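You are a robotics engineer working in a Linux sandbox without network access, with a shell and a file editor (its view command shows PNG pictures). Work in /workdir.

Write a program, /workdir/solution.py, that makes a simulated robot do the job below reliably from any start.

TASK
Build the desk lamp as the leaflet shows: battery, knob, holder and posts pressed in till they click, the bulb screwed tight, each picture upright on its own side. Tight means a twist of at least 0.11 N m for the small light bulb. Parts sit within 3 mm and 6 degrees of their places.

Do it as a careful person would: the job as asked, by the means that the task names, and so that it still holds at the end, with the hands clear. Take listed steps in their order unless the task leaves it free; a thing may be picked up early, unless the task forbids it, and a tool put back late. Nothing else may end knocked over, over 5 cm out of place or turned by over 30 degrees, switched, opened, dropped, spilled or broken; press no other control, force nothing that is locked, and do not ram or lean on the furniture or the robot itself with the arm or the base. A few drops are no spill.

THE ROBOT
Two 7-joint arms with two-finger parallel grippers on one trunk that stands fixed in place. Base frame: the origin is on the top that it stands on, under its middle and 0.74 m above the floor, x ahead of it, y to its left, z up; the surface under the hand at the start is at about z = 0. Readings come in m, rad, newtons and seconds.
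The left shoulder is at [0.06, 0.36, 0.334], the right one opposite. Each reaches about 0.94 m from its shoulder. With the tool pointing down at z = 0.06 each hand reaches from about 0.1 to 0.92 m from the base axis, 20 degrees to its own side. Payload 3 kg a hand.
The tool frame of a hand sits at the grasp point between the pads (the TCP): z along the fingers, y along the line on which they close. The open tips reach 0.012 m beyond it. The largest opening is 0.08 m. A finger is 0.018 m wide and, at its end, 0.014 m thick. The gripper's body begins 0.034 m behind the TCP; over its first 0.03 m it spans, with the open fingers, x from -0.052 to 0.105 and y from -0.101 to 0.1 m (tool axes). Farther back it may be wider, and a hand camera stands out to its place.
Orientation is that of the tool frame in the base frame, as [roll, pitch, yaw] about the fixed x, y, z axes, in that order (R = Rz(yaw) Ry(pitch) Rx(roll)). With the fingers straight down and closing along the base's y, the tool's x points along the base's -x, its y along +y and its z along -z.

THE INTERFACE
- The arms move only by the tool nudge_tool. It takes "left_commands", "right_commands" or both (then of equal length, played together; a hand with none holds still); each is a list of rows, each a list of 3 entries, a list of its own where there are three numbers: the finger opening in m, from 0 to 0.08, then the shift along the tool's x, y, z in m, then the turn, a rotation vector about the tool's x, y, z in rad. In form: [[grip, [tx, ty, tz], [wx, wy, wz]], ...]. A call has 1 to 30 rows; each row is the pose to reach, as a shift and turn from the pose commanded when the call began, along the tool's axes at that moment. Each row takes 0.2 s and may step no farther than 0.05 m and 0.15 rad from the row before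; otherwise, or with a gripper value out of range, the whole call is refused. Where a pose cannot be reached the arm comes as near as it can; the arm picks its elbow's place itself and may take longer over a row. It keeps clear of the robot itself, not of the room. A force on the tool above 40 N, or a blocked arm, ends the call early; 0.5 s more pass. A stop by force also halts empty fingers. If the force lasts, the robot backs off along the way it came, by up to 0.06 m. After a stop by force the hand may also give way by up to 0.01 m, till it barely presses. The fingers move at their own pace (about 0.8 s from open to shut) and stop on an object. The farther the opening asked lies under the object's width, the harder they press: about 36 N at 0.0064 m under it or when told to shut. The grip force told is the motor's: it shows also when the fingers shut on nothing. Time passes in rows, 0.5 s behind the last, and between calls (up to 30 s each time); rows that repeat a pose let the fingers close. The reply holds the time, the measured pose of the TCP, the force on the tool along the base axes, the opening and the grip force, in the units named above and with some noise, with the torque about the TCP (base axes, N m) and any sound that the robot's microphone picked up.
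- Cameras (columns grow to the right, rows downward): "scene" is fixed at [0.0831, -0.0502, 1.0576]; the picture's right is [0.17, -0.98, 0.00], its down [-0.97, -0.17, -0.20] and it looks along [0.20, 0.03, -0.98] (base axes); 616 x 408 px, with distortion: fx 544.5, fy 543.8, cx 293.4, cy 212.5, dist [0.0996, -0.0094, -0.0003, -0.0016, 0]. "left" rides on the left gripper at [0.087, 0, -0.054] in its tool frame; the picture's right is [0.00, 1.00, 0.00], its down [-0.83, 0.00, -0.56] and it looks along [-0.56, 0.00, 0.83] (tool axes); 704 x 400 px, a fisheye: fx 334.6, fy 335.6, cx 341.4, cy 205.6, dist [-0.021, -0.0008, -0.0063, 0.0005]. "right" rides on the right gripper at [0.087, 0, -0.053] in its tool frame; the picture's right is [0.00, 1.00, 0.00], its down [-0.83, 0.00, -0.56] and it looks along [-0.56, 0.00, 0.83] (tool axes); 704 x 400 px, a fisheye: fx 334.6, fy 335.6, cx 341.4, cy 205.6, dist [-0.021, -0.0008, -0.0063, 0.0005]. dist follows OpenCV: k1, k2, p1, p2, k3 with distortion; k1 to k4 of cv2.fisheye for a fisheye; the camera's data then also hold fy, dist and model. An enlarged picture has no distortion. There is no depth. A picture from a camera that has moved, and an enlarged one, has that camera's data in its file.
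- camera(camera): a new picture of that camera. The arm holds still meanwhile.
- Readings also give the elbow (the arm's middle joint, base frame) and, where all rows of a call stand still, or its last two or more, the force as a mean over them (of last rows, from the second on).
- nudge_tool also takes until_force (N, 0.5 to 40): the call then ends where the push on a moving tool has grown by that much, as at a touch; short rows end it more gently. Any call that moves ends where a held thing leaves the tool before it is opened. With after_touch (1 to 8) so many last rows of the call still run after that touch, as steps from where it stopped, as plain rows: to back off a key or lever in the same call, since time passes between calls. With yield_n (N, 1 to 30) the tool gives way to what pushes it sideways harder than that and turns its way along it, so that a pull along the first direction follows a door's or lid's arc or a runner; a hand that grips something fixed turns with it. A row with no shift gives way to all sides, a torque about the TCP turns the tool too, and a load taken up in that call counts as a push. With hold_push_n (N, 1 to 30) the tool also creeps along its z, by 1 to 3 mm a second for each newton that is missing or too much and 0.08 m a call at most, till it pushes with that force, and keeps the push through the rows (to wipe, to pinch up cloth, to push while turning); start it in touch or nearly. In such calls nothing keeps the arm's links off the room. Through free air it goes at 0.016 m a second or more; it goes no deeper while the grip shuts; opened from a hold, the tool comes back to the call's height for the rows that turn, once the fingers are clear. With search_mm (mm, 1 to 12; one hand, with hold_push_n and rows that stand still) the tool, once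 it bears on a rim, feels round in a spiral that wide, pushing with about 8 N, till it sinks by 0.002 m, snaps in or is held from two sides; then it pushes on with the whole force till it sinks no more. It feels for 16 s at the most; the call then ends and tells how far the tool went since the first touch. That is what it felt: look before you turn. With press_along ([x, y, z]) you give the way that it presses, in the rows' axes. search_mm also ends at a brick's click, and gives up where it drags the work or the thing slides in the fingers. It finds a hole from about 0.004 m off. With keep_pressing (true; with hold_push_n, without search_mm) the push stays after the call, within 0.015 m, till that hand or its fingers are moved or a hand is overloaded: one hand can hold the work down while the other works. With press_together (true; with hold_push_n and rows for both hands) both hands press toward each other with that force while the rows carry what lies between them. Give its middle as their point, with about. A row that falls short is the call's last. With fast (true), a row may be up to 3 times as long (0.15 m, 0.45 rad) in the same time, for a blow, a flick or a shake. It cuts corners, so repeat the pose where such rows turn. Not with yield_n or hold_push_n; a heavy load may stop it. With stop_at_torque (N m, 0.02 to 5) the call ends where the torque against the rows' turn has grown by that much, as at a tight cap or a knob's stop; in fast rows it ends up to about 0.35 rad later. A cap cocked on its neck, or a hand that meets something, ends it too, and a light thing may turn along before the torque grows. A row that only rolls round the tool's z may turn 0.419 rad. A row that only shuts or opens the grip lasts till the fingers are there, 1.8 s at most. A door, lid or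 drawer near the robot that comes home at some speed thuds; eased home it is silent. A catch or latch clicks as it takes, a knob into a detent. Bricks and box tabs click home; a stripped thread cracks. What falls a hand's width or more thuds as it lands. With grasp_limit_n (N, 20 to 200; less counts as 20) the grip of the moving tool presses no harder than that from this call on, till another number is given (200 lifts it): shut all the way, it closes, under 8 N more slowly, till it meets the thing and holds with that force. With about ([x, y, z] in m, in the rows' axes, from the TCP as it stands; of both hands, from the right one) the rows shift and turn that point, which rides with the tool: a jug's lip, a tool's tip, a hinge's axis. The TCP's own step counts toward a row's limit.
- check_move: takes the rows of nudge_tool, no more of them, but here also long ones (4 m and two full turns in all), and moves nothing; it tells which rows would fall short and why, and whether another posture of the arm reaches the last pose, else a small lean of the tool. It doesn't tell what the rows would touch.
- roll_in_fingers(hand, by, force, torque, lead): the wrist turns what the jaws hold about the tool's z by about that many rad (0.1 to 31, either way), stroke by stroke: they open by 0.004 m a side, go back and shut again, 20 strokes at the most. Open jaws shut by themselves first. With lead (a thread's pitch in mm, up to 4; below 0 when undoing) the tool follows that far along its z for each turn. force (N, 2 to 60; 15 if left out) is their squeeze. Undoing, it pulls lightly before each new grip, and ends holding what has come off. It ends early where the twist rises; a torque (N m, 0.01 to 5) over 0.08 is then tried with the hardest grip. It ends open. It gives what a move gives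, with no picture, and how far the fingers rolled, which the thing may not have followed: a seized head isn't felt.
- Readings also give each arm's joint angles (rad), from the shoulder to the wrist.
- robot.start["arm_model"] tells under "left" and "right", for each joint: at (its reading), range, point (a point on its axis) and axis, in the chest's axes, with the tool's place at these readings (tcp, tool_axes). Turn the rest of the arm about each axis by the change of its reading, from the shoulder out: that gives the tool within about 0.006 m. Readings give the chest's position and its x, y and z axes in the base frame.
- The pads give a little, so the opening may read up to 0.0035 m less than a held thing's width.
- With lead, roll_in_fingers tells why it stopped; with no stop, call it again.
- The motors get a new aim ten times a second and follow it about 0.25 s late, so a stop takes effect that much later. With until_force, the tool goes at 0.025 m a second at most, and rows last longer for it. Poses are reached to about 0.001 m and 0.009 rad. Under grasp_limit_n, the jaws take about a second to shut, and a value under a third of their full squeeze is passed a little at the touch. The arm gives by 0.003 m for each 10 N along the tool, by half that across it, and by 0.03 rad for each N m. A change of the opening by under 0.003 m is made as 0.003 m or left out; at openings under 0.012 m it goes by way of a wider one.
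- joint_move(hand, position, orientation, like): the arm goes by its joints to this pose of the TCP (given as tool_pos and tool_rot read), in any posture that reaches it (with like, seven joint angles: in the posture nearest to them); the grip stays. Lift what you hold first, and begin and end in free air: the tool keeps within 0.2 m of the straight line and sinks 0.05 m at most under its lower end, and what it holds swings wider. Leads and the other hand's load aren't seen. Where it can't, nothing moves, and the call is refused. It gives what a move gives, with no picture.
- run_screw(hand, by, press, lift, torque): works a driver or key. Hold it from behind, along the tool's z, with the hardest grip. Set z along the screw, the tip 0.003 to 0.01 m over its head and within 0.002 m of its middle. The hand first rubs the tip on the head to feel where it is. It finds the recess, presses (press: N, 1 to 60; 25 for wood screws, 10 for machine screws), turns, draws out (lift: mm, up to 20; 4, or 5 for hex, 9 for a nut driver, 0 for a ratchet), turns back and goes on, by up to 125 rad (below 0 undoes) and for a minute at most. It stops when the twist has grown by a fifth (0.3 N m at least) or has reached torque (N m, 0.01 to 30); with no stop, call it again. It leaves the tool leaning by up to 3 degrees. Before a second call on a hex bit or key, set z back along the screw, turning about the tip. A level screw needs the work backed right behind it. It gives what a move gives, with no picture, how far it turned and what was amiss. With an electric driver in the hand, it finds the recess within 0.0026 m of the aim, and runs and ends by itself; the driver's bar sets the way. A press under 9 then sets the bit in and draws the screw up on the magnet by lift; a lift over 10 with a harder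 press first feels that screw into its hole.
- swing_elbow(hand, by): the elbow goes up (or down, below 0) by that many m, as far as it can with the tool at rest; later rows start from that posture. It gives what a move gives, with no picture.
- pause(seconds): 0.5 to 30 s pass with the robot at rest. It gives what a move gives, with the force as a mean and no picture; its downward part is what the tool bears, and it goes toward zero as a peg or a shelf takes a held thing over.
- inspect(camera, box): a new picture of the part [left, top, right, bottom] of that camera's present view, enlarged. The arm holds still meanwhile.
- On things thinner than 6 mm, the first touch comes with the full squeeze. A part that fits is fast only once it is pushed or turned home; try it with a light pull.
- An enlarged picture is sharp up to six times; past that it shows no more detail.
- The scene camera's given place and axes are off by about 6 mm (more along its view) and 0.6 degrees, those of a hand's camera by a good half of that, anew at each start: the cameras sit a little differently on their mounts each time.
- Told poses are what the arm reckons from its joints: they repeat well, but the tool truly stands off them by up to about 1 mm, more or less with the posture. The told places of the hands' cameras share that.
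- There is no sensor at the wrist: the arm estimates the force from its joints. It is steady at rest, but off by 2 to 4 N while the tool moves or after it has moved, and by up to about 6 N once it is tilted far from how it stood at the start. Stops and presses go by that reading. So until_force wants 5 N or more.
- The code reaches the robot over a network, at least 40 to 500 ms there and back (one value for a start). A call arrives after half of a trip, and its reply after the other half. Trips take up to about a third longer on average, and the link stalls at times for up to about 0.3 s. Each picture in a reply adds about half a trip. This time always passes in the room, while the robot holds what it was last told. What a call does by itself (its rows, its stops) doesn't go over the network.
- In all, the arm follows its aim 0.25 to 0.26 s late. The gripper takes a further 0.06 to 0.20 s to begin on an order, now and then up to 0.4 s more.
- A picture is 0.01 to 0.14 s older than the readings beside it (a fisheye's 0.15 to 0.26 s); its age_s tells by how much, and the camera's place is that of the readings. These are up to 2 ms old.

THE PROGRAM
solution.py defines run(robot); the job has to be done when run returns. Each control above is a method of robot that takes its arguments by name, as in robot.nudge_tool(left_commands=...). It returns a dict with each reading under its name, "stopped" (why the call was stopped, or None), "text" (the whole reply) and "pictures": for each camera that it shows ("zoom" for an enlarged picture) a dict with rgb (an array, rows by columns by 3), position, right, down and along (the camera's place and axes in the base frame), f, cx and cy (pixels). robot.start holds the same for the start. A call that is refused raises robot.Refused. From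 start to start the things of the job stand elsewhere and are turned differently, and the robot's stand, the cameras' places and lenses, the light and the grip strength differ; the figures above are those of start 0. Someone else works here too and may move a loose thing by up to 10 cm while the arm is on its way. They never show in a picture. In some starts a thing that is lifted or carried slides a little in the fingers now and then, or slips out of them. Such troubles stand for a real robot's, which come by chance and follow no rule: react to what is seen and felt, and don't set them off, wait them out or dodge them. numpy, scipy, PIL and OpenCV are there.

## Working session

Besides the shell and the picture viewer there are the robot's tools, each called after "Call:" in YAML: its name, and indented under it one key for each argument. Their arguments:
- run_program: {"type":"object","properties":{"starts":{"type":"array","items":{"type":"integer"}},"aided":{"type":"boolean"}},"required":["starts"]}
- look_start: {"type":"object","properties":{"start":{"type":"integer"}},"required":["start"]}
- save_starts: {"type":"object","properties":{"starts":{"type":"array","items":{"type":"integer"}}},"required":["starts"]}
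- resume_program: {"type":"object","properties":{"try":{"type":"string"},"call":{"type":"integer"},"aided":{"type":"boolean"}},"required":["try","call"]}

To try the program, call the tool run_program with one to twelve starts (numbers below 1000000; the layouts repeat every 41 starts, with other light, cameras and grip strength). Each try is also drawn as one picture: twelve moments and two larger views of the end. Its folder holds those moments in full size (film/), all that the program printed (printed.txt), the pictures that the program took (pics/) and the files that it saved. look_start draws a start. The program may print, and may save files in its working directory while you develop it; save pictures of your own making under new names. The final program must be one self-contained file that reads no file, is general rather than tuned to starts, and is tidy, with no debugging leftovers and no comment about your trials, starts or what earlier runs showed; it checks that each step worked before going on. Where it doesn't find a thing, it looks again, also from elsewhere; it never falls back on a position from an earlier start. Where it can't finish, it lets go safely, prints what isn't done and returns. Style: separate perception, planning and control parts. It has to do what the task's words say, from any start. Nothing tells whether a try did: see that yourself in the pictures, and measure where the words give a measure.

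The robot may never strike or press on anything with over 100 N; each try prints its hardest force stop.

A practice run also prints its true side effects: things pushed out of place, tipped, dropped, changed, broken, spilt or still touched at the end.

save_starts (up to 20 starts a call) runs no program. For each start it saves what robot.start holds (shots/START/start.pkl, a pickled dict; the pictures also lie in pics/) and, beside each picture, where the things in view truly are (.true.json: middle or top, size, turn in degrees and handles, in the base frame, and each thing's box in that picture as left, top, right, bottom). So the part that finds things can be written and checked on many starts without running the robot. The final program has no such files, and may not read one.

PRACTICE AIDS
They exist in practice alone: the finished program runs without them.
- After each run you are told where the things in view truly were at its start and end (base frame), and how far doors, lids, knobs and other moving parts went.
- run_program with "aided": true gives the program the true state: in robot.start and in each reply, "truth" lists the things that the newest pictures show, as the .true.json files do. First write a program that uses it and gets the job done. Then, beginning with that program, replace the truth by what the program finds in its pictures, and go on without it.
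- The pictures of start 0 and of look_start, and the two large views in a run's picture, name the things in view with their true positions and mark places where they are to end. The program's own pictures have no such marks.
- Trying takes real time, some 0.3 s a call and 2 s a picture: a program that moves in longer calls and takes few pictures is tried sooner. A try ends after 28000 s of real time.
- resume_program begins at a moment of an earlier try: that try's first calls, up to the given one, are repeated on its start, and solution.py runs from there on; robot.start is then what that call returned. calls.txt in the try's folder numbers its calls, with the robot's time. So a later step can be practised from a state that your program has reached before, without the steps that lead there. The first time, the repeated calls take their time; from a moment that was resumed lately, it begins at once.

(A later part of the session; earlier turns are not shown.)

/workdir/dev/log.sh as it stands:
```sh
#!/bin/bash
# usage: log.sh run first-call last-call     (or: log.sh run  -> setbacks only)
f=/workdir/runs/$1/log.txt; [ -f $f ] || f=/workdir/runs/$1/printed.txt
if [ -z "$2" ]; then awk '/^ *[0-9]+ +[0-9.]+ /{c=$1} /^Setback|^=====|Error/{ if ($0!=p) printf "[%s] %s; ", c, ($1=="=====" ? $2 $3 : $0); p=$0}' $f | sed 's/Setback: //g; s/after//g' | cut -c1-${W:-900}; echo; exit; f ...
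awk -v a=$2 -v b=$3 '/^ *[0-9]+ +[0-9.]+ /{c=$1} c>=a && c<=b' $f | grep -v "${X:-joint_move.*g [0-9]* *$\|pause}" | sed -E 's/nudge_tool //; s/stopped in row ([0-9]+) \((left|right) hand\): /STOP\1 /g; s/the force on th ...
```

```bash
cd /workdir/dev; W=170 ./log.sh 041_start40 280 440 | grep -v "travel" | head -130
```

```text
 281 525.9 line_up left [183.4 -71. 108.8] F [-0.2 0.1 0.9] Mz 0.20 w 32.6 g 40 rows 1 [-4.38 -0.1 18.2 1.3 -5.1 0.1] {'uf': 8.0} 
 fit 44 (call 283) locate BASE match 0.77 moved [-0.05 -0.0 0.3 -3.7 -0.6 0.0]
 fit 45 (call 284) gauge BULB match 0.65 moved [-0. -0.01 -0.0 0.2 0.8 -0.1]
 285 529.2 line_up left [183. -70.7 99.4] F [0.4 0.8 1. ] Mz 0.24 w 32.6 g 40 rows 1 [-1.91 0.0 8.5 1.3 -5.8 0.3] {'uf': 8.0} 
 287 531.3 home_in left [184.2 -70.9 99.3] F [-1.1 0. -1.5] Mz 0.04 w 32.6 g 40 rows 1 [-0.34 -0.1 -0.4 -5.4 -0.8 -0.6] 
 288 533.0 home_in left [183.8 -70.9 93.7] F [0.3 -0.7 0.6] Mz 0.16 w 32.6 g 40 rows 5 [-1.19 0.0 5.8 0. 0. -0. ] 
 290 535.9 home_in left [183.6 -70.6 93.9] F [1.3 -0.7 0.5] Mz 0.08 w 32.6 g 40 rows 5 [0.46 0.0 0.0 -0. 0. -0. ] 
 292 538.8 home_in left [183.8 -71.2 93.9] F [2.2 -0.4 1.4] Mz 0.01 w 32.6 g 40 rows 5 [0.14 -0.3 0.0 -0. 0. -0. ] 
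 294 541.7 home_in left [182.9 -71.3 93.4] F [1.2 0.1 0.5] Mz 0.08 w 32.6 g 40 rows 5 [0.3 -0.06 0.0 -0. 0. -0. ] 
 296 544.8 lower left [184.3 -71.1 92. ] F [2. 0.3 2.3] Mz 0.21 w 32.6 g 39 rows 12 [-4.07 0.3 18.5 -0. 0. -0. ] {'uf': 8.0} STOP6 force
 298 546.9 home_in left [183.6 -71.6 98.9] F [-0.3 -0.6 -0.6] Mz 0.10 w 32.6 g 40 rows 1 [0.74 -0.7 -7.4 6.5 3.2 0.3] 
 299 548.6 home_in left [183.6 -71.8 92.6] F [0.7 -1. 0.3] Mz 0.14 w 32.6 g 40 rows 5 [-1.19 0.0 5.8 -0. 0. -0. ] 
 301 551.5 home_in left [183.5 -71.7 93.1] F [-0.7 1.9 -0.1] Mz 0.05 w 32.6 g 40 rows 5 [0.21 0.3 0.0 -0. 0. -0. ] 
 303 554.4 home_in left [183.4 -71.3 92.9] F [0.7 -1. 0.2] Mz 0.02 w 32.6 g 40 rows 5 [0.2 0.19 0.0 -0. 0. -0. ] 
 305 557.1 lower left [183.6 -71.5 92.4] F [1.8 -0.2 2.2] Mz -0.05 w 32.6 g 40 rows 12 [-3.78 0.0 18.6 -0. 0. -0. ] {'uf': 8.0} STOP4 force
 307 559.2 home_in left [183.4 -69.7 99.3] F [1.3 0.3 0.1] Mz 0.08 w 32.6 g 40 rows 1 [1.62 1.3 -7.3 -7.2 1.1 -1.6] 
 308 560.9 home_in left [183.4 -69.9 93.8] F [-0.7 0.7 1.2] Mz 0.11 w 32.6 g 40 rows 5 [-1.19 0.0 5.8 0. -0. -0. ] 
 310 564.0 lower left [183.8 -70.2 92.1] F [1.3 1.4 1.6] Mz -0.01 w 32.6 g 40 rows 12 [-3.78 0.0 18.6 -0. 0. -0. ] {'uf': 8.0} STOP6 force
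 312 566.1 home_in left [182.4 -70.6 99.8] F [0.8 -1.7 -0.7] Mz 0.03 w 32.7 g 40 rows 1 [2.66 -0.8 -7.3 1.3 -3.8 0.3] 
 313 567.8 home_in left [182.4 -70.6 92.7] F [1.3 0.3 0.6] Mz 0.10 w 32.6 g 40 rows 5 [-1.19 0.0 5.8 0. -0. -0. ] 
 315 570.7 home_in left [182.3 -70.5 93.2] F [0.6 -1.6 0.8] Mz -0.02 w 32.6 g 40 rows 5 [-0.06 -0.2 -0.0 -0. 0. -0. ] 
 317 573.8 home_in left [182.5 -71.4 93.6] F [1. -0.7 1.8] Mz 0.08 w 32.6 g 40 rows 5 [-0.07 -0.4 -0.0 -0. 0. -0. ] 
 319 576.7 lower left [182.8 -71.4 92.3] F [-0.2 -1.1 3.2] Mz 0.04 w 32.6 g 40 rows 12 [-3.78 0.0 18.6 -0. 0. -0. ] {'uf': 8.0} STOP5 force
 321 578.8 home_in left [183.5 -70.6 99.3] F [0. -0.8 -1.2] Mz -0.06 w 32.7 g 40 rows 1 [0.03 0.6 -7.6 6.5 3.2 0.3] 
 322 580.5 home_in left [184. -71.1 93. ] F [0.6 -0.8 1.4] Mz 0.17 w 32.7 g 40 rows 5 [-1.19 0.0 5.8 -0. 0. -0. ] 
 324 583.4 home_in left [184. -70.7 93.9] F [0.7 -1. 1.1] Mz 0.09 w 32.7 g 40 rows 5 [-0.18 0.1 -0.0 -0. 0. -0. ] 
 326 586.4 lower left [184.5 -71. 92.1] F [0.9 0.1 3.8] Mz 0.10 w 32.7 g 40 rows 12 [-3.78 0.0 18.6 -0. 0. -0. ] {'uf': 8.0} STOP5 force
 328 588.4 home_in left [182.5 -72.1 99.7] F [-0.2 0.1 -0.1] Mz 0.08 w 32.7 g 40 rows 1 [2.51 -1.6 -7.4 -5.2 1.1 -1.6] 
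 329 590.1 home_in left [182.6 -72.1 93.3] F [1. -1.5 -0.6] Mz -0.11 w 32.7 g 40 rows 5 [-1.19 0.0 5.8 0. -0. -0. ] 
 331 593.1 home_in left [183.9 -72.2 93.9] F [1.4 1. 0.6] Mz -0.03 w 32.7 g 40 rows 5 [-0.61 -0.1 -0.1 -0. 0. -0. ] 
 333 596.0 home_in left [182.9 -72.9 93.8] F [0.7 -0.8 1.2] Mz 0.21 w 32.7 g 40 rows 5 [0.28 -0.2 0.0 -0. 0. -0. ] 
 335 598.9 home_in left [183.6 -72.4 93.9] F [-0.6 0.4 1.4] Mz 0.09 w 32.7 g 40 rows 5 [-0.44 0.2 -0.0 -0. 0. -0. ] 
 337 601.9 lower left [184.1 -72.7 92.2] F [0.9 -0.7 2.6] Mz 0.09 w 32.7 g 40 rows 12 [-3.78 0.0 18.6 -0. 0. -0. ] {'uf': 8.0} STOP5 force
 339 604.0 home_in left [183.2 -69. 99.5] F [1.4 -1.5 -0.9] Mz 0.06 w 32.7 g 40 rows 1 [2.27 3.2 -7.4 1.3 -3.8 0.3] 
 340 605.7 home_in left [183.1 -69.2 93.3] F [0.7 -0.7 0.5] Mz 0.14 w 32.7 g 40 rows 5 [-1.19 0.0 5.8 0. -0. -0. ] 
 342 608.7 home_in left [183.1 -69.2 93.6] F [0.2 0.6 0.7] Mz 0.09 w 32.7 g 40 rows 5 [-0.42 0.0 -0.0 -0. 0. -0. ] 
 344 611.6 home_in left [184.1 -68.8 93.4] F [2.4 -0.8 0.9] Mz 0.03 w 32.7 g 40 rows 5 [-0.42 0.0 -0.0 -0. 0. -0. ] 
 346 614.5 home_in left [183.6 -69.6 93. ] F [0.5 -0.1 0.5] Mz 0.06 w 32.7 g 40 rows 5 [0.23 -0.4 0.0 -0. 0. -0. ] 
 348 617.5 lower left [184. -69.5 92.1] F [2. -0.2 2.5] Mz 0.13 w 32.7 g 40 rows 12 [-3.78 0.0 18.6 -0. 0. -0. ] {'uf': 8.0} STOP6 force
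 350 619.6 home_in left [183.4 -70.8 99.5] F [1.1 -0.7 -0.5] Mz 0.00 w 32.7 g 40 rows 1 [1.92 -1.4 -7.4 1.5 -3.8 -0.6] 
 351 621.4 home_in left [183.5 -70.8 93.8] F [0.3 -0.3 0.4] Mz 0.09 w 32.7 g 40 rows 5 [-1.19 0.0 5.8 0. 0. 0. ] 
 353 624.3 home_in left [182.3 -71. 93.5] F [0.3 -0.4 0.7] Mz 0.03 w 32.7 g 40 rows 5 [0.32 0.0 0.0 -0. 0. -0. ] 
 355 627.2 home_in left [183.8 -71.2 93.2] F [1.2 0.5 0.5] Mz 0.08 w 32.7 g 40 rows 5 [-0.43 0.1 -0.0 -0. 0. -0. ] 
 357 630.0 home_in left [182.8 -70.8 93.7] F [0.3 -0.3 0.4] Mz 0.14 w 32.7 g 40 rows 5 [0.54 0.2 0.1 -0. 0. -0. ] 
 359 632.9 lower left [183. -70.8 92.5] F [1.6 -0.3 2.1] Mz 0.01 w 32.7 g 40 rows 12 [-3.78 0.0 18.6 -0. 0. -0. ] {'uf': 8.0} STOP5 force
 361 635.0 relax left [182.9 -70.7 92.5] F [1.2 0.1 2. ] Mz 0.01 w 32.7 g 40 rows 1 [0.11 0.0 0.0 -0. 0. 0. ] 
 362 635.9 insert left [182.5 -70. 103.5] F [0.7 -1.6 -0.7] Mz 0.05 w 32.7 g 40 rows 1 [2.18 -0.0 -11.2 -0. 0. 0. ] 
Setback: the bulb didn't go in
 fit 46 (call 367) locate BASE match 0.84 moved [-0.4 0.15 0.1 -5.0 -0.2 0.7]
 fit 47 (call 368) gauge BULB match 0.63 moved [-0.03 0.0 -0.0 1.3 -1.9 1.0]
 369 648.9 line_up left [182.8 -72. 107.6] F [0.7 0. 1.3] Mz 0.19 w 32.7 g 40 rows 1 [-3.9 -0.65 19.0 -1.5 1. 4.1] {'uf': 8.0} 
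 fit 48 (call 371) locate BASE match 0.86 moved [0.04 0.0 0.1 -4.4 -0.4 -0.3]
 fit 49 (call 372) gauge BULB match 0.63 moved [0. 0. -0.04 0.9 -7.9 0.8]
 373 652.2 line_up left [183.2 -71.4 99.8] F [1.5 -0.8 1.6] Mz 0.20 w 32.7 g 40 rows 1 [-1.41 0.6 7.8 -0.3 9.0 -5.3] {'uf': 8.0} 
 375 654.3 home_in left [183.2 -71.3 99.4] F [0.6 -0.2 1. ] Mz 0.15 w 32.7 g 40 rows 1 [0.13 -0.2 -0.0 2.8 0.0 -5.3] 
 376 656.0 home_in left [182.9 -71.9 94.1] F [0.4 0.2 0.9] Mz 0.14 w 32.7 g 40 rows 5 [-1.24 0. 5.8 0. 0. -0. ] 
 378 659.0 lower left [183.6 -72.3 92.1] F [1.5 -0.1 2.5] Mz 0.14 w 32.7 g 40 rows 12 [-3.92 0. 18.5 0. -0. -0. ] {'uf': 8.0} STOP6 force
 380 661.4 home_in left [181.6 -71.5 99.5] F [-0.3 -0.1 1.5] Mz 0.10 w 32.7 g 40 rows 1 [2.48 -0.4 -7.1 1.0 0.0 3.4] 
 381 663.1 home_in left [181.8 -71.6 93.2] F [-0.8 -0.6 1. ] Mz 0.18 w 32.7 g 40 rows 5 [-1.24 0. 5.8 0. -0. -0. ] 
 383 666.2 home_in left [183.2 -71.8 93.4] F [1. -1.5 -0.9] Mz 0.18 w 32.7 g 40 rows 5 [-0.67 0.1 -0.1 0. -0. -0. ] 
 385 669.1 home_in left [182.9 -71.9 92.9] F [1.3 -0.2 0.3] Mz 0.01 w 32.7 g 40 rows 5 [0.2 -0.33 0.0 0. -0. -0. ] 
 387 672.1 lower left [183. -72. 91.8] F [1.3 -1.4 2.9] Mz 0.12 w 32.7 g 40 rows 12 [-3.92 0. 18.5 0. -0. -0. ] {'uf': 8.0} STOP5 force
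 389 674.2 home_in left [182.6 -70.9 99.6] F [-0.5 -0.1 0. ] Mz 0.03 w 32.7 g 40 rows 1 [1.87 1.1 -7.4 -4.7 -0.9 1.5] 
 390 675.9 home_in left [182.7 -70.8 93.7] F [0.6 -0.8 1.3] Mz 0.15 w 32.7 g 40 rows 5 [-1.24 0. 5.8 0. 0. 0. ] 
 392 678.8 home_in left [183.2 -71.6 93.3] F [-0.1 -0.7 1.7] Mz 0.22 w 32.7 g 39 rows 5 [-0.34 0.1 -0.0 0. -0. -0. ] 
 394 681.7 home_in left [183.2 -70.6 93.6] F [0.4 0.3 0.6] Mz 0.09 w 32.7 g 40 rows 5 [0.15 0.4 0.0 0. -0. -0. ] 
 396 684.6 home_in left [183.6 -71. 93.6] F [0.9 -0.4 -0.3] Mz 0.06 w 32.7 g 40 rows 5 [-0.29 -0.1 -0.0 0. -0. -0. ] 
 398 687.6 lower left [183.9 -71.5 91.8] F [0.7 0.3 1.9] Mz 0.09 w 32.7 g 40 rows 12 [-3.92 0. 18.5 0. -0. -0. ] {'uf': 8.0} STOP5 force
 400 689.7 home_in left [181.7 -70.3 99.1] F [-0.5 -1. -0.1] Mz 0.23 w 32.7 g 40 rows 1 [3.1 -0.48 -7.2 3.0 0.0 3.4] 
 401 691.5 home_in left [181.9 -70.5 93. ] F [0. -0.5 1.7] Mz 0.09 w 32.7 g 40 rows 5 [-1.24 0. 5.8 0. -0. -0. ] 
 403 694.4 home_in left [182.2 -71.1 93.3] F [0.8 -0.6 0.2] Mz 0.02 w 32.7 g 40 rows 5 [-0.47 -0.1 -0.1 0. -0. -0. ] 
 405 697.2 lower left [182.4 -71.1 92.1] F [1.2 0.8 1.7] Mz -0.01 w 32.7 g 40 rows 12 [-3.92 0. 18.5 0. -0. -0. ] {'uf': 8.0} STOP5 force
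 407 699.3 home_in left [183.5 -71.6 99.5] F [0.3 -1. -0.8] Mz 0.01 w 32.7 g 40 rows 1 [0.21 0.0 -7.6 -0.3 -1.9 -5.3] 
 408 701.0 home_in left [183.5 -71.9 93.5] F [-0.8 -0.3 0. ] Mz 0.01 w 32.7 g 40 rows 5 [-1.24 0. 5.8 0. -0. -0. ] 
 410 703.6 lower left [183.6 -71.9 91.9] F [-0.5 0.1 2.4] Mz 0.15 w 32.7 g 40 rows 12 [-3.92 0. 18.5 0. -0. -0. ] {'uf': 8.0} STOP3 force
 412 705.7 home_in left [182. -72.5 99.7] F [1.1 -0.1 -0.4] Mz 0.11 w 32.7 g 40 rows 1 [2.45 -1.5 -7.3 -2.1 -0.9 3.4] 
 413 707.4 home_in left [182.3 -72.5 94.2] F [1. -0.3 1.7] Mz 0.09 w 32.7 g 40 rows 5 [-1.24 0. 5.8 0. -0. 0. ] 
 415 710.4 home_in left [182.3 -72.5 94. ] F [0.6 -0.5 1.6] Mz 0.16 w 32.7 g 40 rows 5 [0.02 -0.2 0. 0. -0. -0. ] 
 417 713.2 home_in left [182.4 -73. 93.8] F [-0.1 0.3 1.6] Mz 0.02 w 32.7 g 40 rows 5 [0.02 -0.2 0. 0. -0. -0. ] 
 419 716.3 lower left [182.4 -73.5 92.2] F [1. -1.1 1.2] Mz 0.08 w 32.7 g 40 rows 12 [-3.92 0. 18.5 0. -0. -0. ] {'uf': 8.0} STOP6 force
 421 718.4 home_in left [183.7 -69.4 99.1] F [1.2 -0.8 0.7] Mz 0.01 w 32.7 g 40 rows 1 [2.16 3.5 -7. -0.3 -0.9 -5.3] 
 422 720.1 home_in left [183.1 -69.1 93.2] F [-0.7 -0.8 -0.3] Mz 0.09 w 32.7 g 40 rows 5 [-1.24 0. 5.8 0. -0. -0. ] 
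 424 723.0 home_in left [184. -70.4 93.9] F [0.8 0.6 0.5] Mz 0.15 w 32.7 g 40 rows 5 [-0.71 -0.3 -0.1 0. -0. -0. ] 
 426 726.0 home_in left [183.8 -70.1 93.8] F [1.4 1. 0.4] Mz 0.12 w 32.7 g 40 rows 5 [0.27 0.0 0.0 0. -0. -0. ] 
 428 728.9 lower left [184.1 -70.6 91.9] F [0.2 0. 2.2] Mz 0.05 w 32.7 g 40 rows 12 [-3.92 0. 18.5 0. -0. -0. ] {'uf': 8.0} STOP5 force
 430 731.0 home_in left [182.2 -70.5 99.2] F [1.1 -0.3 -0.8] Mz 0.04 w 32.7 g 40 rows 1 [2.07 -1.3 -7.3 1.4 4.0 1.5] 
 431 732.7 home_in left [182.5 -70.9 93.2] F [1.4 -1. 0.3] Mz 0.10 w 32.7 g 40 rows 5 [-1.24 0. 5.8 0. 0. -0. ] 
 433 735.6 home_in left [183.1 -71.5 93. ] F [-0.2 -0.3 0.7] Mz 0.19 w 32.7 g 40 rows 5 [-0.33 -0.2 -0.0 0. -0. -0. ] 
 435 738.6 lower left [183.3 -71.9 92. ] F [1.9 -0.3 2.4] Mz 0.13 w 32.7 g 40 rows 12 [-3.92 0. 18.5 0. -0. -0. ] {'uf': 8.0} STOP5 force
 437 740.6 relax left [182.2 -70. 92.5] F [1. 0. 0.9] Mz 0.05 w 32.7 g 40 rows 1 [0.93 0.6 0.1 -0.4 -0. 1.9] 
 438 741.6 insert left [182.1 -69.9 102.5] F [1.1 1. 0. ] Mz 0.02 w 32.7 g 40 rows 1 [2.25 0.0 -10.8 -0. 0. 0. ] 
Setback: the bulb didn't go in
```

```bash
cd /workdir/dev; W=170 ./log.sh 041_start40 236 281 | grep -v "travel" | head -60; echo ...; W=170 ./log.sh 041_start40 600 760 | grep -v "travel\|home_in" | head -70; python3 dw.py 041_start40 "[44,45,46,47]" 2 640
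```

```text
 243 455.6 pick right [389.1 12. 73.7] F [-0.1 2.1 0.4] Mz 0.09 w 60.1 g 0 rows 1 [0. 0. 0. 0. -0. 0.] 
 fit 37 (call 245) locate BULB match 0.71 moved [-0.62 0.1 -0.2 1.7 -1.6 -1.9]
 246 458.9 close_on right [388.5 12.5 47.5] F [-1.3 -0.3 0.7] Mz 0.08 w 24.1 g 0 rows 2 [-0.15 -0.9 25.3 -0.6 6.3 3.5] {'uf': 8.0} 
 248 463.2 close_on right [388.4 12.9 13.7] F [-0.7 -0.5 0.9] Mz 0.09 w 24.1 g 0 rows 12 [-0.23 -0.3 34.4 1.5 -1.7 3.5] {'uf': 8.0} 
 249 464.7 shut right [388.3 12.8 13.7] F [-0.8 -0.6 0.8] Mz 0.09 w 12.1 g 39 rows 1 [0. 0. 0. -0. 0. 0.] 
 251 467.4 pick right [388. 12.5 58.7] F [-1.7 -2.2 1.7] Mz 0.00 w 12.1 g 40 rows 4 [0.37 0. -45. -0. 0. 0. ] 
 255 475.2 hand_over right [482. -78.9 205.5] F [-2. -0.2 -1.6] Mz -0.08 w 12.0 g 40 rows 3 [-0.18 0.3 59.6 -1.8 1.2 2.9] 
 258 480.4 hand_over left [426.2 -36.7 273.9] F [1.2 0.1 2.4] Mz -0.04 w 60.0 g 0 rows 1 [0. 0. 0. -0. 0. 0.] 
 fit 38 (call 260) gauge BULB match 0.60 moved [-1.26 -0.1 1.5 -0.2 -48.2 8.3]
 fit 39 (call 261) taker BULB match 0.52 moved [0.45 1.0 -0.6 -0.1 36.7 -10.5]
 262 484.8 close_on left [439. -47.5 255.3] F [0.3 0.9 2.1] Mz 0.06 w 45.9 g 0 rows 1 [-0.41 -1.5 24.6 0.9 16.7 0.2] {'uf': 8.0} 
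 264 489.1 close_on left [458.4 -59.9 229.9] F [0.2 0.2 2.2] Mz 0.08 w 45.9 g 0 rows 12 [0.03 0.1 34.8 0.5 -2.9 1.0] {'uf': 8.0} 
 265 490.4 shut left [458.6 -59.7 229.6] F [0.1 0. 2.2] Mz 0.15 w 32.9 g 40 rows 1 [-0. 0. -0. 0. 0. 0.] 
 267 492.7 let_go right [481.8 -79.4 205.4] F [-2.4 -0.1 -1.8] Mz -0.07 w 23.0 g 0 rows 1 [0. 0. 0. -0. 0. 0.] 
 268 494.0 let_go right [482.5 -119.7 249.7] F [-1.1 -1. -1. ] Mz 0.05 w 23.0 g 0 rows 3 [0. 0. -60. -0. 0. 0.] 
 fit 40 (call 273) locate BASE match 0.83 moved [-0.21 0.4 0.3 -2.2 1.2 0.5]
 fit 41 (call 274) gauge BULB match 0.61 moved [2.09 -0.1 0.1 -0.3 -204.3 -1.7]
 fit 42 (call 279) locate BASE match 0.83 moved [0.99 -0.0 0.2 -3.4 -0.8 1.1]
 fit 43 (call 280) gauge BULB match 0.65 moved [-0.22 0.0 0.1 0.3 6.1 0.2]
 281 525.9 line_up left [183.4 -71. 108.8] F [-0.2 0.1 0.9] Mz 0.20 w 32.6 g 40 rows 1 [-4.38 -0.1 18.2 1.3 -5.1 0.1] {'uf': 8.0} 
...
 fit 58 (call 605) gauge BULB match 0.39 moved [0.06 0.0 0.2 1.4 3.3 1.4]
 fit 59 (call 606) gauge BULB match 0.43 moved [0.96 0.0 1.4 -0.1 4.1 0.2]
 fit 60 (call 606) gauge BULB match 0.43 moved [0.7 0.06 0.6 0.0 -0.9 0.4 ]
 fit 61 (call 606) gauge BULB match 0.43 moved [0.81 0.0 0.0 -0.2 -0.2 0.0]
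 fit 62 (call 606) gauge BULB match 0.37 moved [-0.54 0.0 0.1 3.9 -108.3 -2.2 ]
 fit 63 (call 606) gauge BULB match 0.37 moved [-1.58 0.0 0.8 0.6 -155.6 -2.1]
 fit 64 (call 606) gauge BULB match 0.36 moved [-3.08 0.0 1.8 -2.1 -182.9 5.8]
 607 1006.0 put_down left [375.7 -6.4 42.1] F [1.5 -0.6 -0.2] Mz 0.15 w 32.8 g 40 rows 3 [27.22 0.2 49.9 2.3 -0.3 -1.1] {'uf': 6.0} STOP3 force
 608 1007.3 let_go left [375.7 -6.4 42.1] F [1.1 -0.6 0.2] Mz 0.15 w 43.8 g 0 rows 1 [-0. 0. 0. -0. 0. -0.] 
 609 1008.6 let_go left [396.2 -26.8 94.9] F [0.2 0.3 -0.7] Mz -0.04 w 43.8 g 0 rows 3 [-0. -0. -60. -0. 0. -0.] 
 610 1009.9 put_down left [396.4 -26.9 94.8] F [0.3 0.4 -0.6] Mz -0.03 w 59.8 g 0 rows 1 [0. -0. 0. -0. 0. -0.] 
 fit 65 (call 630) berth BULB match 0.10 moved [0.25 0.5 -0.2 -4.5 -3.4 -0.9]
 fit 66 (call 636) berth BULB match 0.07 moved [0.27 -0.4 0.0 8.0 4.5 -0.6]
 leads [[362.0, 12.0], [22.0, 37.0], [74.0, 279.0], [75.0, -284.0], [118.0, -388.0], [711.0, 228.0]] 2s
 study score 0.71 at [361.97 13.2 14.1] z axis [0.4 -0.8 0.2] 5s
 fit 67 (call 641) study BULB match 0.75 moved [-0.35 1.0 -1.3 21.1 0. -5.6]
 fit 68 (call 647) study BULB match 0.28 moved [-0.35 1.0 -1.3 21.1 0. -5.6]
 fit 69 (call 655) study BULB match 0.63 moved [-0.35 1.0 -1.3 21.1 0. -5.6]
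 fit 70 (call 663) study BULB match 0.71 moved [-0.35 1.0 -1.3 21.1 0. -5.6]
 667 1147.1 pick right [351.5 33.1 73.4] F [-0.6 -0.1 0.6] Mz 0.00 w 60.0 g 0 rows 1 [0. 0. 0. -0. -0. 0.] 
 fit 71 (call 669) locate BULB match 0.74 moved [-0.73 0.3 0.3 1.4 0.8 1.3 ]
 670 1150.5 close_on right [349.9 33.8 49.5] F [-1.1 0.8 -0.1] Mz 0.11 w 24.0 g 0 rows 1 [0.7 -0.9 24.52 1.6 -1.3 -1.8] {'uf': 8.0} 
 672 1154.8 close_on right [350.3 33. 13.5] F [-1.5 -0.2 0.3] Mz 0.01 w 24.0 g 0 rows 12 [-0.64 0.3 35.6 1.6 -1.3 -1.8] {'uf': 8.0} 
 673 1155.9 shut right [350.5 33. 13.5] F [-1.4 -0.1 0.8] Mz 0.04 w 12.1 g 40 rows 1 [-0. 0. 0. 0. 0. -0.] 
 675 1158.6 pick right [350.6 32.6 58.4] F [-0.7 1.3 0.3] Mz -0.14 w 12.1 g 40 rows 4 [0.12 -0. -45. 0. 0. -0. ] 
 680 1172.0 hand_over right [481.7 -78.5 205.5] F [-2. 1. 1.] Mz -0.09 w 12.2 g 40 rows 3 [-0.11 0.4 60.0 -2.0 2.9 -5.7] 
 683 1178.4 hand_over left [426.3 -36.5 273.4] F [0.7 0.5 1. ] Mz 0.08 w 59.8 g 0 rows 1 [0. 0. 0. -0. 0. 0.] 
 fit 72 (call 685) gauge BULB match 0.61 moved [-0.42 -0.0 0.6 0.2 -10.2 -0.1]
 fit 73 (call 686) taker BULB match 0.56 moved [-0.62 1.3 0.2 -1.2 15. -4.0]
 687 1182.7 close_on left [437.9 -46. 255.2] F [0.5 0.4 1.4] Mz -0.01 w 45.8 g 0 rows 1 [0.81 -2.4 23.9 -4.3 -4.4 -2.9] {'uf': 8.0} 
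 689 1187.0 close_on left [458.1 -60.2 229.4] F [1.1 0. 1.7] Mz 0.13 w 45.8 g 0 rows 12 [0.04 -0.3 35.6 -6.3 -4.4 -2.9] {'uf': 8.0} 
 690 1188.6 shut left [458. -60.1 229. ] F [0.6 1. 2. ] Mz 0.00 w 32.9 g 40 rows 1 [0. 0. -0. 0. -0. -0.] 
 692 1190.9 let_go right [481.2 -78.8 205.1] F [-2.4 1.4 0.1] Mz -0.20 w 23.2 g 0 rows 1 [0. 0. 0. 0. 0. 0.] 
 693 1192.2 let_go right [482.1 -119.6 249.2] F [-2.9 2.2 -1.1] Mz -0.19 w 23.2 g 0 rows 3 [0. 0. -60. 0. 0. 0.] 
 fit 74 (call 698) locate BASE match 0.85 moved [0.05 0.1 -0.0 -3.9 1.2 1.2]
 fit 75 (call 699) gauge BULB match 0.82 moved [0.17 -0.0 -0.0 5.6 5.9 -0.3]
 700 1205.2 line_up left [181.4 -71.3 107.6] F [1. -0.4 0.6] Mz 0.08 w 32.9 g 40 rows 1 [-0.22 -0.5 19.2 -2.9 -8.0 0.8] {'uf': 8.0} 
 fit 76 (call 702) locate BASE match 0.84 moved [-0.1 0.07 -0. -3.5 0.9 -0.2]
 fit 77 (call 703) gauge BULB match 0.83 moved [0.02 -0. -0. 0.1 -1.4 -0. ]
 704 1208.5 line_up left [181.6 -71.3 98.6] F [-0.1 -0.7 0.7] Mz 0.05 w 32.9 g 40 rows 1 [0.14 0.1 8.2 -1.4 0.5 1.2] {'uf': 8.0} 
 709 1216.2 lower left [181.7 -70.6 84.1] F [-0.8 -1. 1.3] Mz 0.15 w 32.9 g 40 rows 12 [0.12 -0.2 19. -0. -0. -0. ] {'uf': 8.0} STOP10 force
 711 1218.3 relax left [181.7 -70.6 84.1] F [-0.7 -0.9 1.3] Mz 0.15 w 32.9 g 40 rows 1 [-0. 0. 0. -0. -0. 0.] 
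 712 1219.5 let_go left [180.8 -70.9 84. ] F [0.6 -0.7 1.9] Mz 0.19 w 43.9 g 0 rows 1 [-0. 0. 0. -0. -0. 0.] 
 713 1220.8 let_go left [181.2 -71.1 143.8] F [0.9 -1.2 0.7] Mz 0.16 w 43.9 g 0 rows 3 [-0.42 0.6 -60. -0. -0. 0. ] 
 715 1222.9 return_to left [181.2 -71. 143.9] F [0.8 -0.2 0.9] Mz 0.03 w 43.9 g 0 rows 1 [0.19 0.5 -0.1 -0.0 0.1 -9. ] 
 fit 78 (call 717) locate BASE match 0.77 moved [0.57 -0.1 0.1 -4.3 1.1 -2.6]
 718 1225.6 screw left [182. -70.4 118.5] F [0.5 0.7 1. ] Mz 0.22 w 49.9 g 0 rows 2 [0.1 0.43 25.1 10.5 7. 0.0] 
 720 1229.1 come_to_globe left [181.6 -70.3 159.4] F [1.2 -0.8 -0.5] Mz 0.01 w 49.9 g 0 rows 2 [-0.15 -0.2 -40.1 1.5 -1. -0. ] {'uf': 16.0} 
 721 1232.0 straddle_globe left [182. -70.2 159. ] F [0.1 -1.9 0.6] Mz 0.05 w 49.9 g 0 rows 11 [0. 0. 0. -0. 0. 1035.4] 
 723 1237.1 come_to_globe left [182.4 -71.9 78.9] F [-0.3 0.2 0.7] Mz 0.12 w 49.9 g 0 rows 4 [-0.67 0.3 80.3 0.5 1. 4. ] {'uf': 16.0} 
 724 1245.4 roll left roll_in_fi [182.5 -70.8 78.4] F [1.2 -0.2 1.5] Mz 0.07 w 51.5 g 0 {'by': 1.5499999999999996, 'torque': 0.11, 'lead': 2.8} {'fingers rolled': 1.553, 
 726 1247.5 come_to_globe left [182.5 -70.8 78.4] F [1.2 -0.2 1.5] Mz 0.06 w 51.5 g 0 rows 1 [-0.41 0.4 -0.3 -0.4 -4. 0. ] {'uf': 16.0} 
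 727 1251.4 straddle_globe left [181.8 -70.7 78.1] F [0.9 -1. 0.6] Mz 0.18 w 51.5 g 0 rows 16 [0. 0. 0. -0. -0. -1537.6] 
 729 1253.5 come_to_globe left [181.6 -70.8 79.3] F [0.6 0.2 1. ] Mz 0.13 w 51.5 g 0 rows 1 [-0.11 0.0 -0.5 0.4 4. -4. ] {'uf': 16.0} 
 730 1261.8 roll left roll_in_fi [182.4 -69.8 78.6] F [1.5 0. 1.7] Mz -0.01 w 51.5 g 0 {'by': 1.8999999999999932, 'torque': 0.11, 'lead': 2.8} {'fingers rolled': 1.902, '
 732 1263.9 come_to_globe left [182.1 -71.1 78.4] F [0.9 -0.3 1.6] Mz 0.04 w 51.5 g 0 rows 1 [0.69 0.9 -0.1 -1.5 2. -0. ] {'uf': 16.0} 
 733 1268.4 straddle_globe left [181.7 -70.9 78.5] F [0.6 -0.3 0.9] Mz 0.05 w 51.5 g 0 rows 19 [0. -0. 0. 0. 0. -1886.6] 
 735 1270.5 come_to_globe left [181.7 -70.7 78.5] F [0.6 -0.7 0. ] Mz 0.15 w 51.5 g 0 rows 1 [0.03 0.1 -0.2 -5.5 -2.0 -3.9] {'uf': 16.0} 
 736 1278.8 roll left roll_in_fi [182. -69. 78.2] F [0.3 -1.6 1.1] Mz 0.11 w 51.5 g 0 {'by': 1.8999999999999932, 'torque': 0.11, 'lead': 2.8} {'fingers rolled': 1.902, 's
 738 1280.9 come_to_globe left [182.4 -71.5 79.1] F [-0.2 -0.4 1.2] Mz 0.21 w 51.5 g 0 rows 1 [1.53 1.2 -0.5 1.5 -7. -0.0] {'uf': 16.0} 
 739 1285.4 straddle_globe left [182.4 -71.4 78.4] F [0.3 1.1 0.1] Mz 0.17 w 51.5 g 0 rows 19 [0. 0. -0. 0. -0. -1890.6] 
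 741 1287.5 come_to_globe left [181.8 -70.6 79.3] F [0.5 -0.3 0.7] Mz 0.18 w 51.5 g 0 rows 1 [0.17 -0.7 -0.3 0.5 3. -3. ] {'uf': 16.0} 
 742 1295.7 roll left roll_in_fi [182.7 -69.3 78.5] F [1.1 -1.1 1.8] Mz 0.02 w 51.6 g 0 {'by': 1.8999999999999932, 'torque': 0.11, 'lead': 2.8} {'fingers rolled': 1.902, 
 744 1297.8 come_to_globe left [182.3 -70.8 78.7] F [0.6 0. 0.8] Mz 0.08 w 51.6 g 0 rows 1 [0.94 1.5 -0.2 -1.5 3. -0. ] {'uf': 16.0} 
 745 1302.5 straddle_globe left [181.9 -70.7 79.1] F [0.6 -2.2 1.9] Mz 0.06 w 51.6 g 0 rows 20 [0. -0. -0. 0. 0. -1914.6] 
 747 1304.8 come_to_globe left [181.8 -70.8 79.1] F [0.6 -2.1 2. ] Mz 0.06 w 51.6 g 0 rows 1 [-0.05 0.1 0.3 -0.4 -2. -3. ] {'uf': 16.0} 
 748 1313.2 roll left roll_in_fi [182.3 -70.2 78.3] F [0.3 -0.6 0.7] Mz 0.23 w 51.5 g 0 {'by': 1.8999999999999932, 'torque': 0.11, 'lead': 2.8} {'fingers rolled': 1.902, 
 750 1315.3 come_to_globe left [181.4 -70.9 78.2] F [0.3 0.1 1. ] Mz 0.15 w 51.5 g 0 rows 1 [0.37 0.7 -0.4 -0.5 -0. 0. ] {'uf': 16.0} 
 751 1319.8 straddle_globe left [181.9 -70.8 78.8] F [-0.4 -0.5 1.8] Mz 0.13 w 51.5 g 0 rows 19 [-0. 0. 0. 0. 0. -1895.6] 
 753 1321.9 come_to_globe left [182. -70.7 78.8] F [-0.4 -0.5 1.9] Mz 0.12 w 51.5 g 0 rows 1 [-0.25 0.0 0.0 -1.5 -2. -4. ] {'uf': 16.0} 
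```

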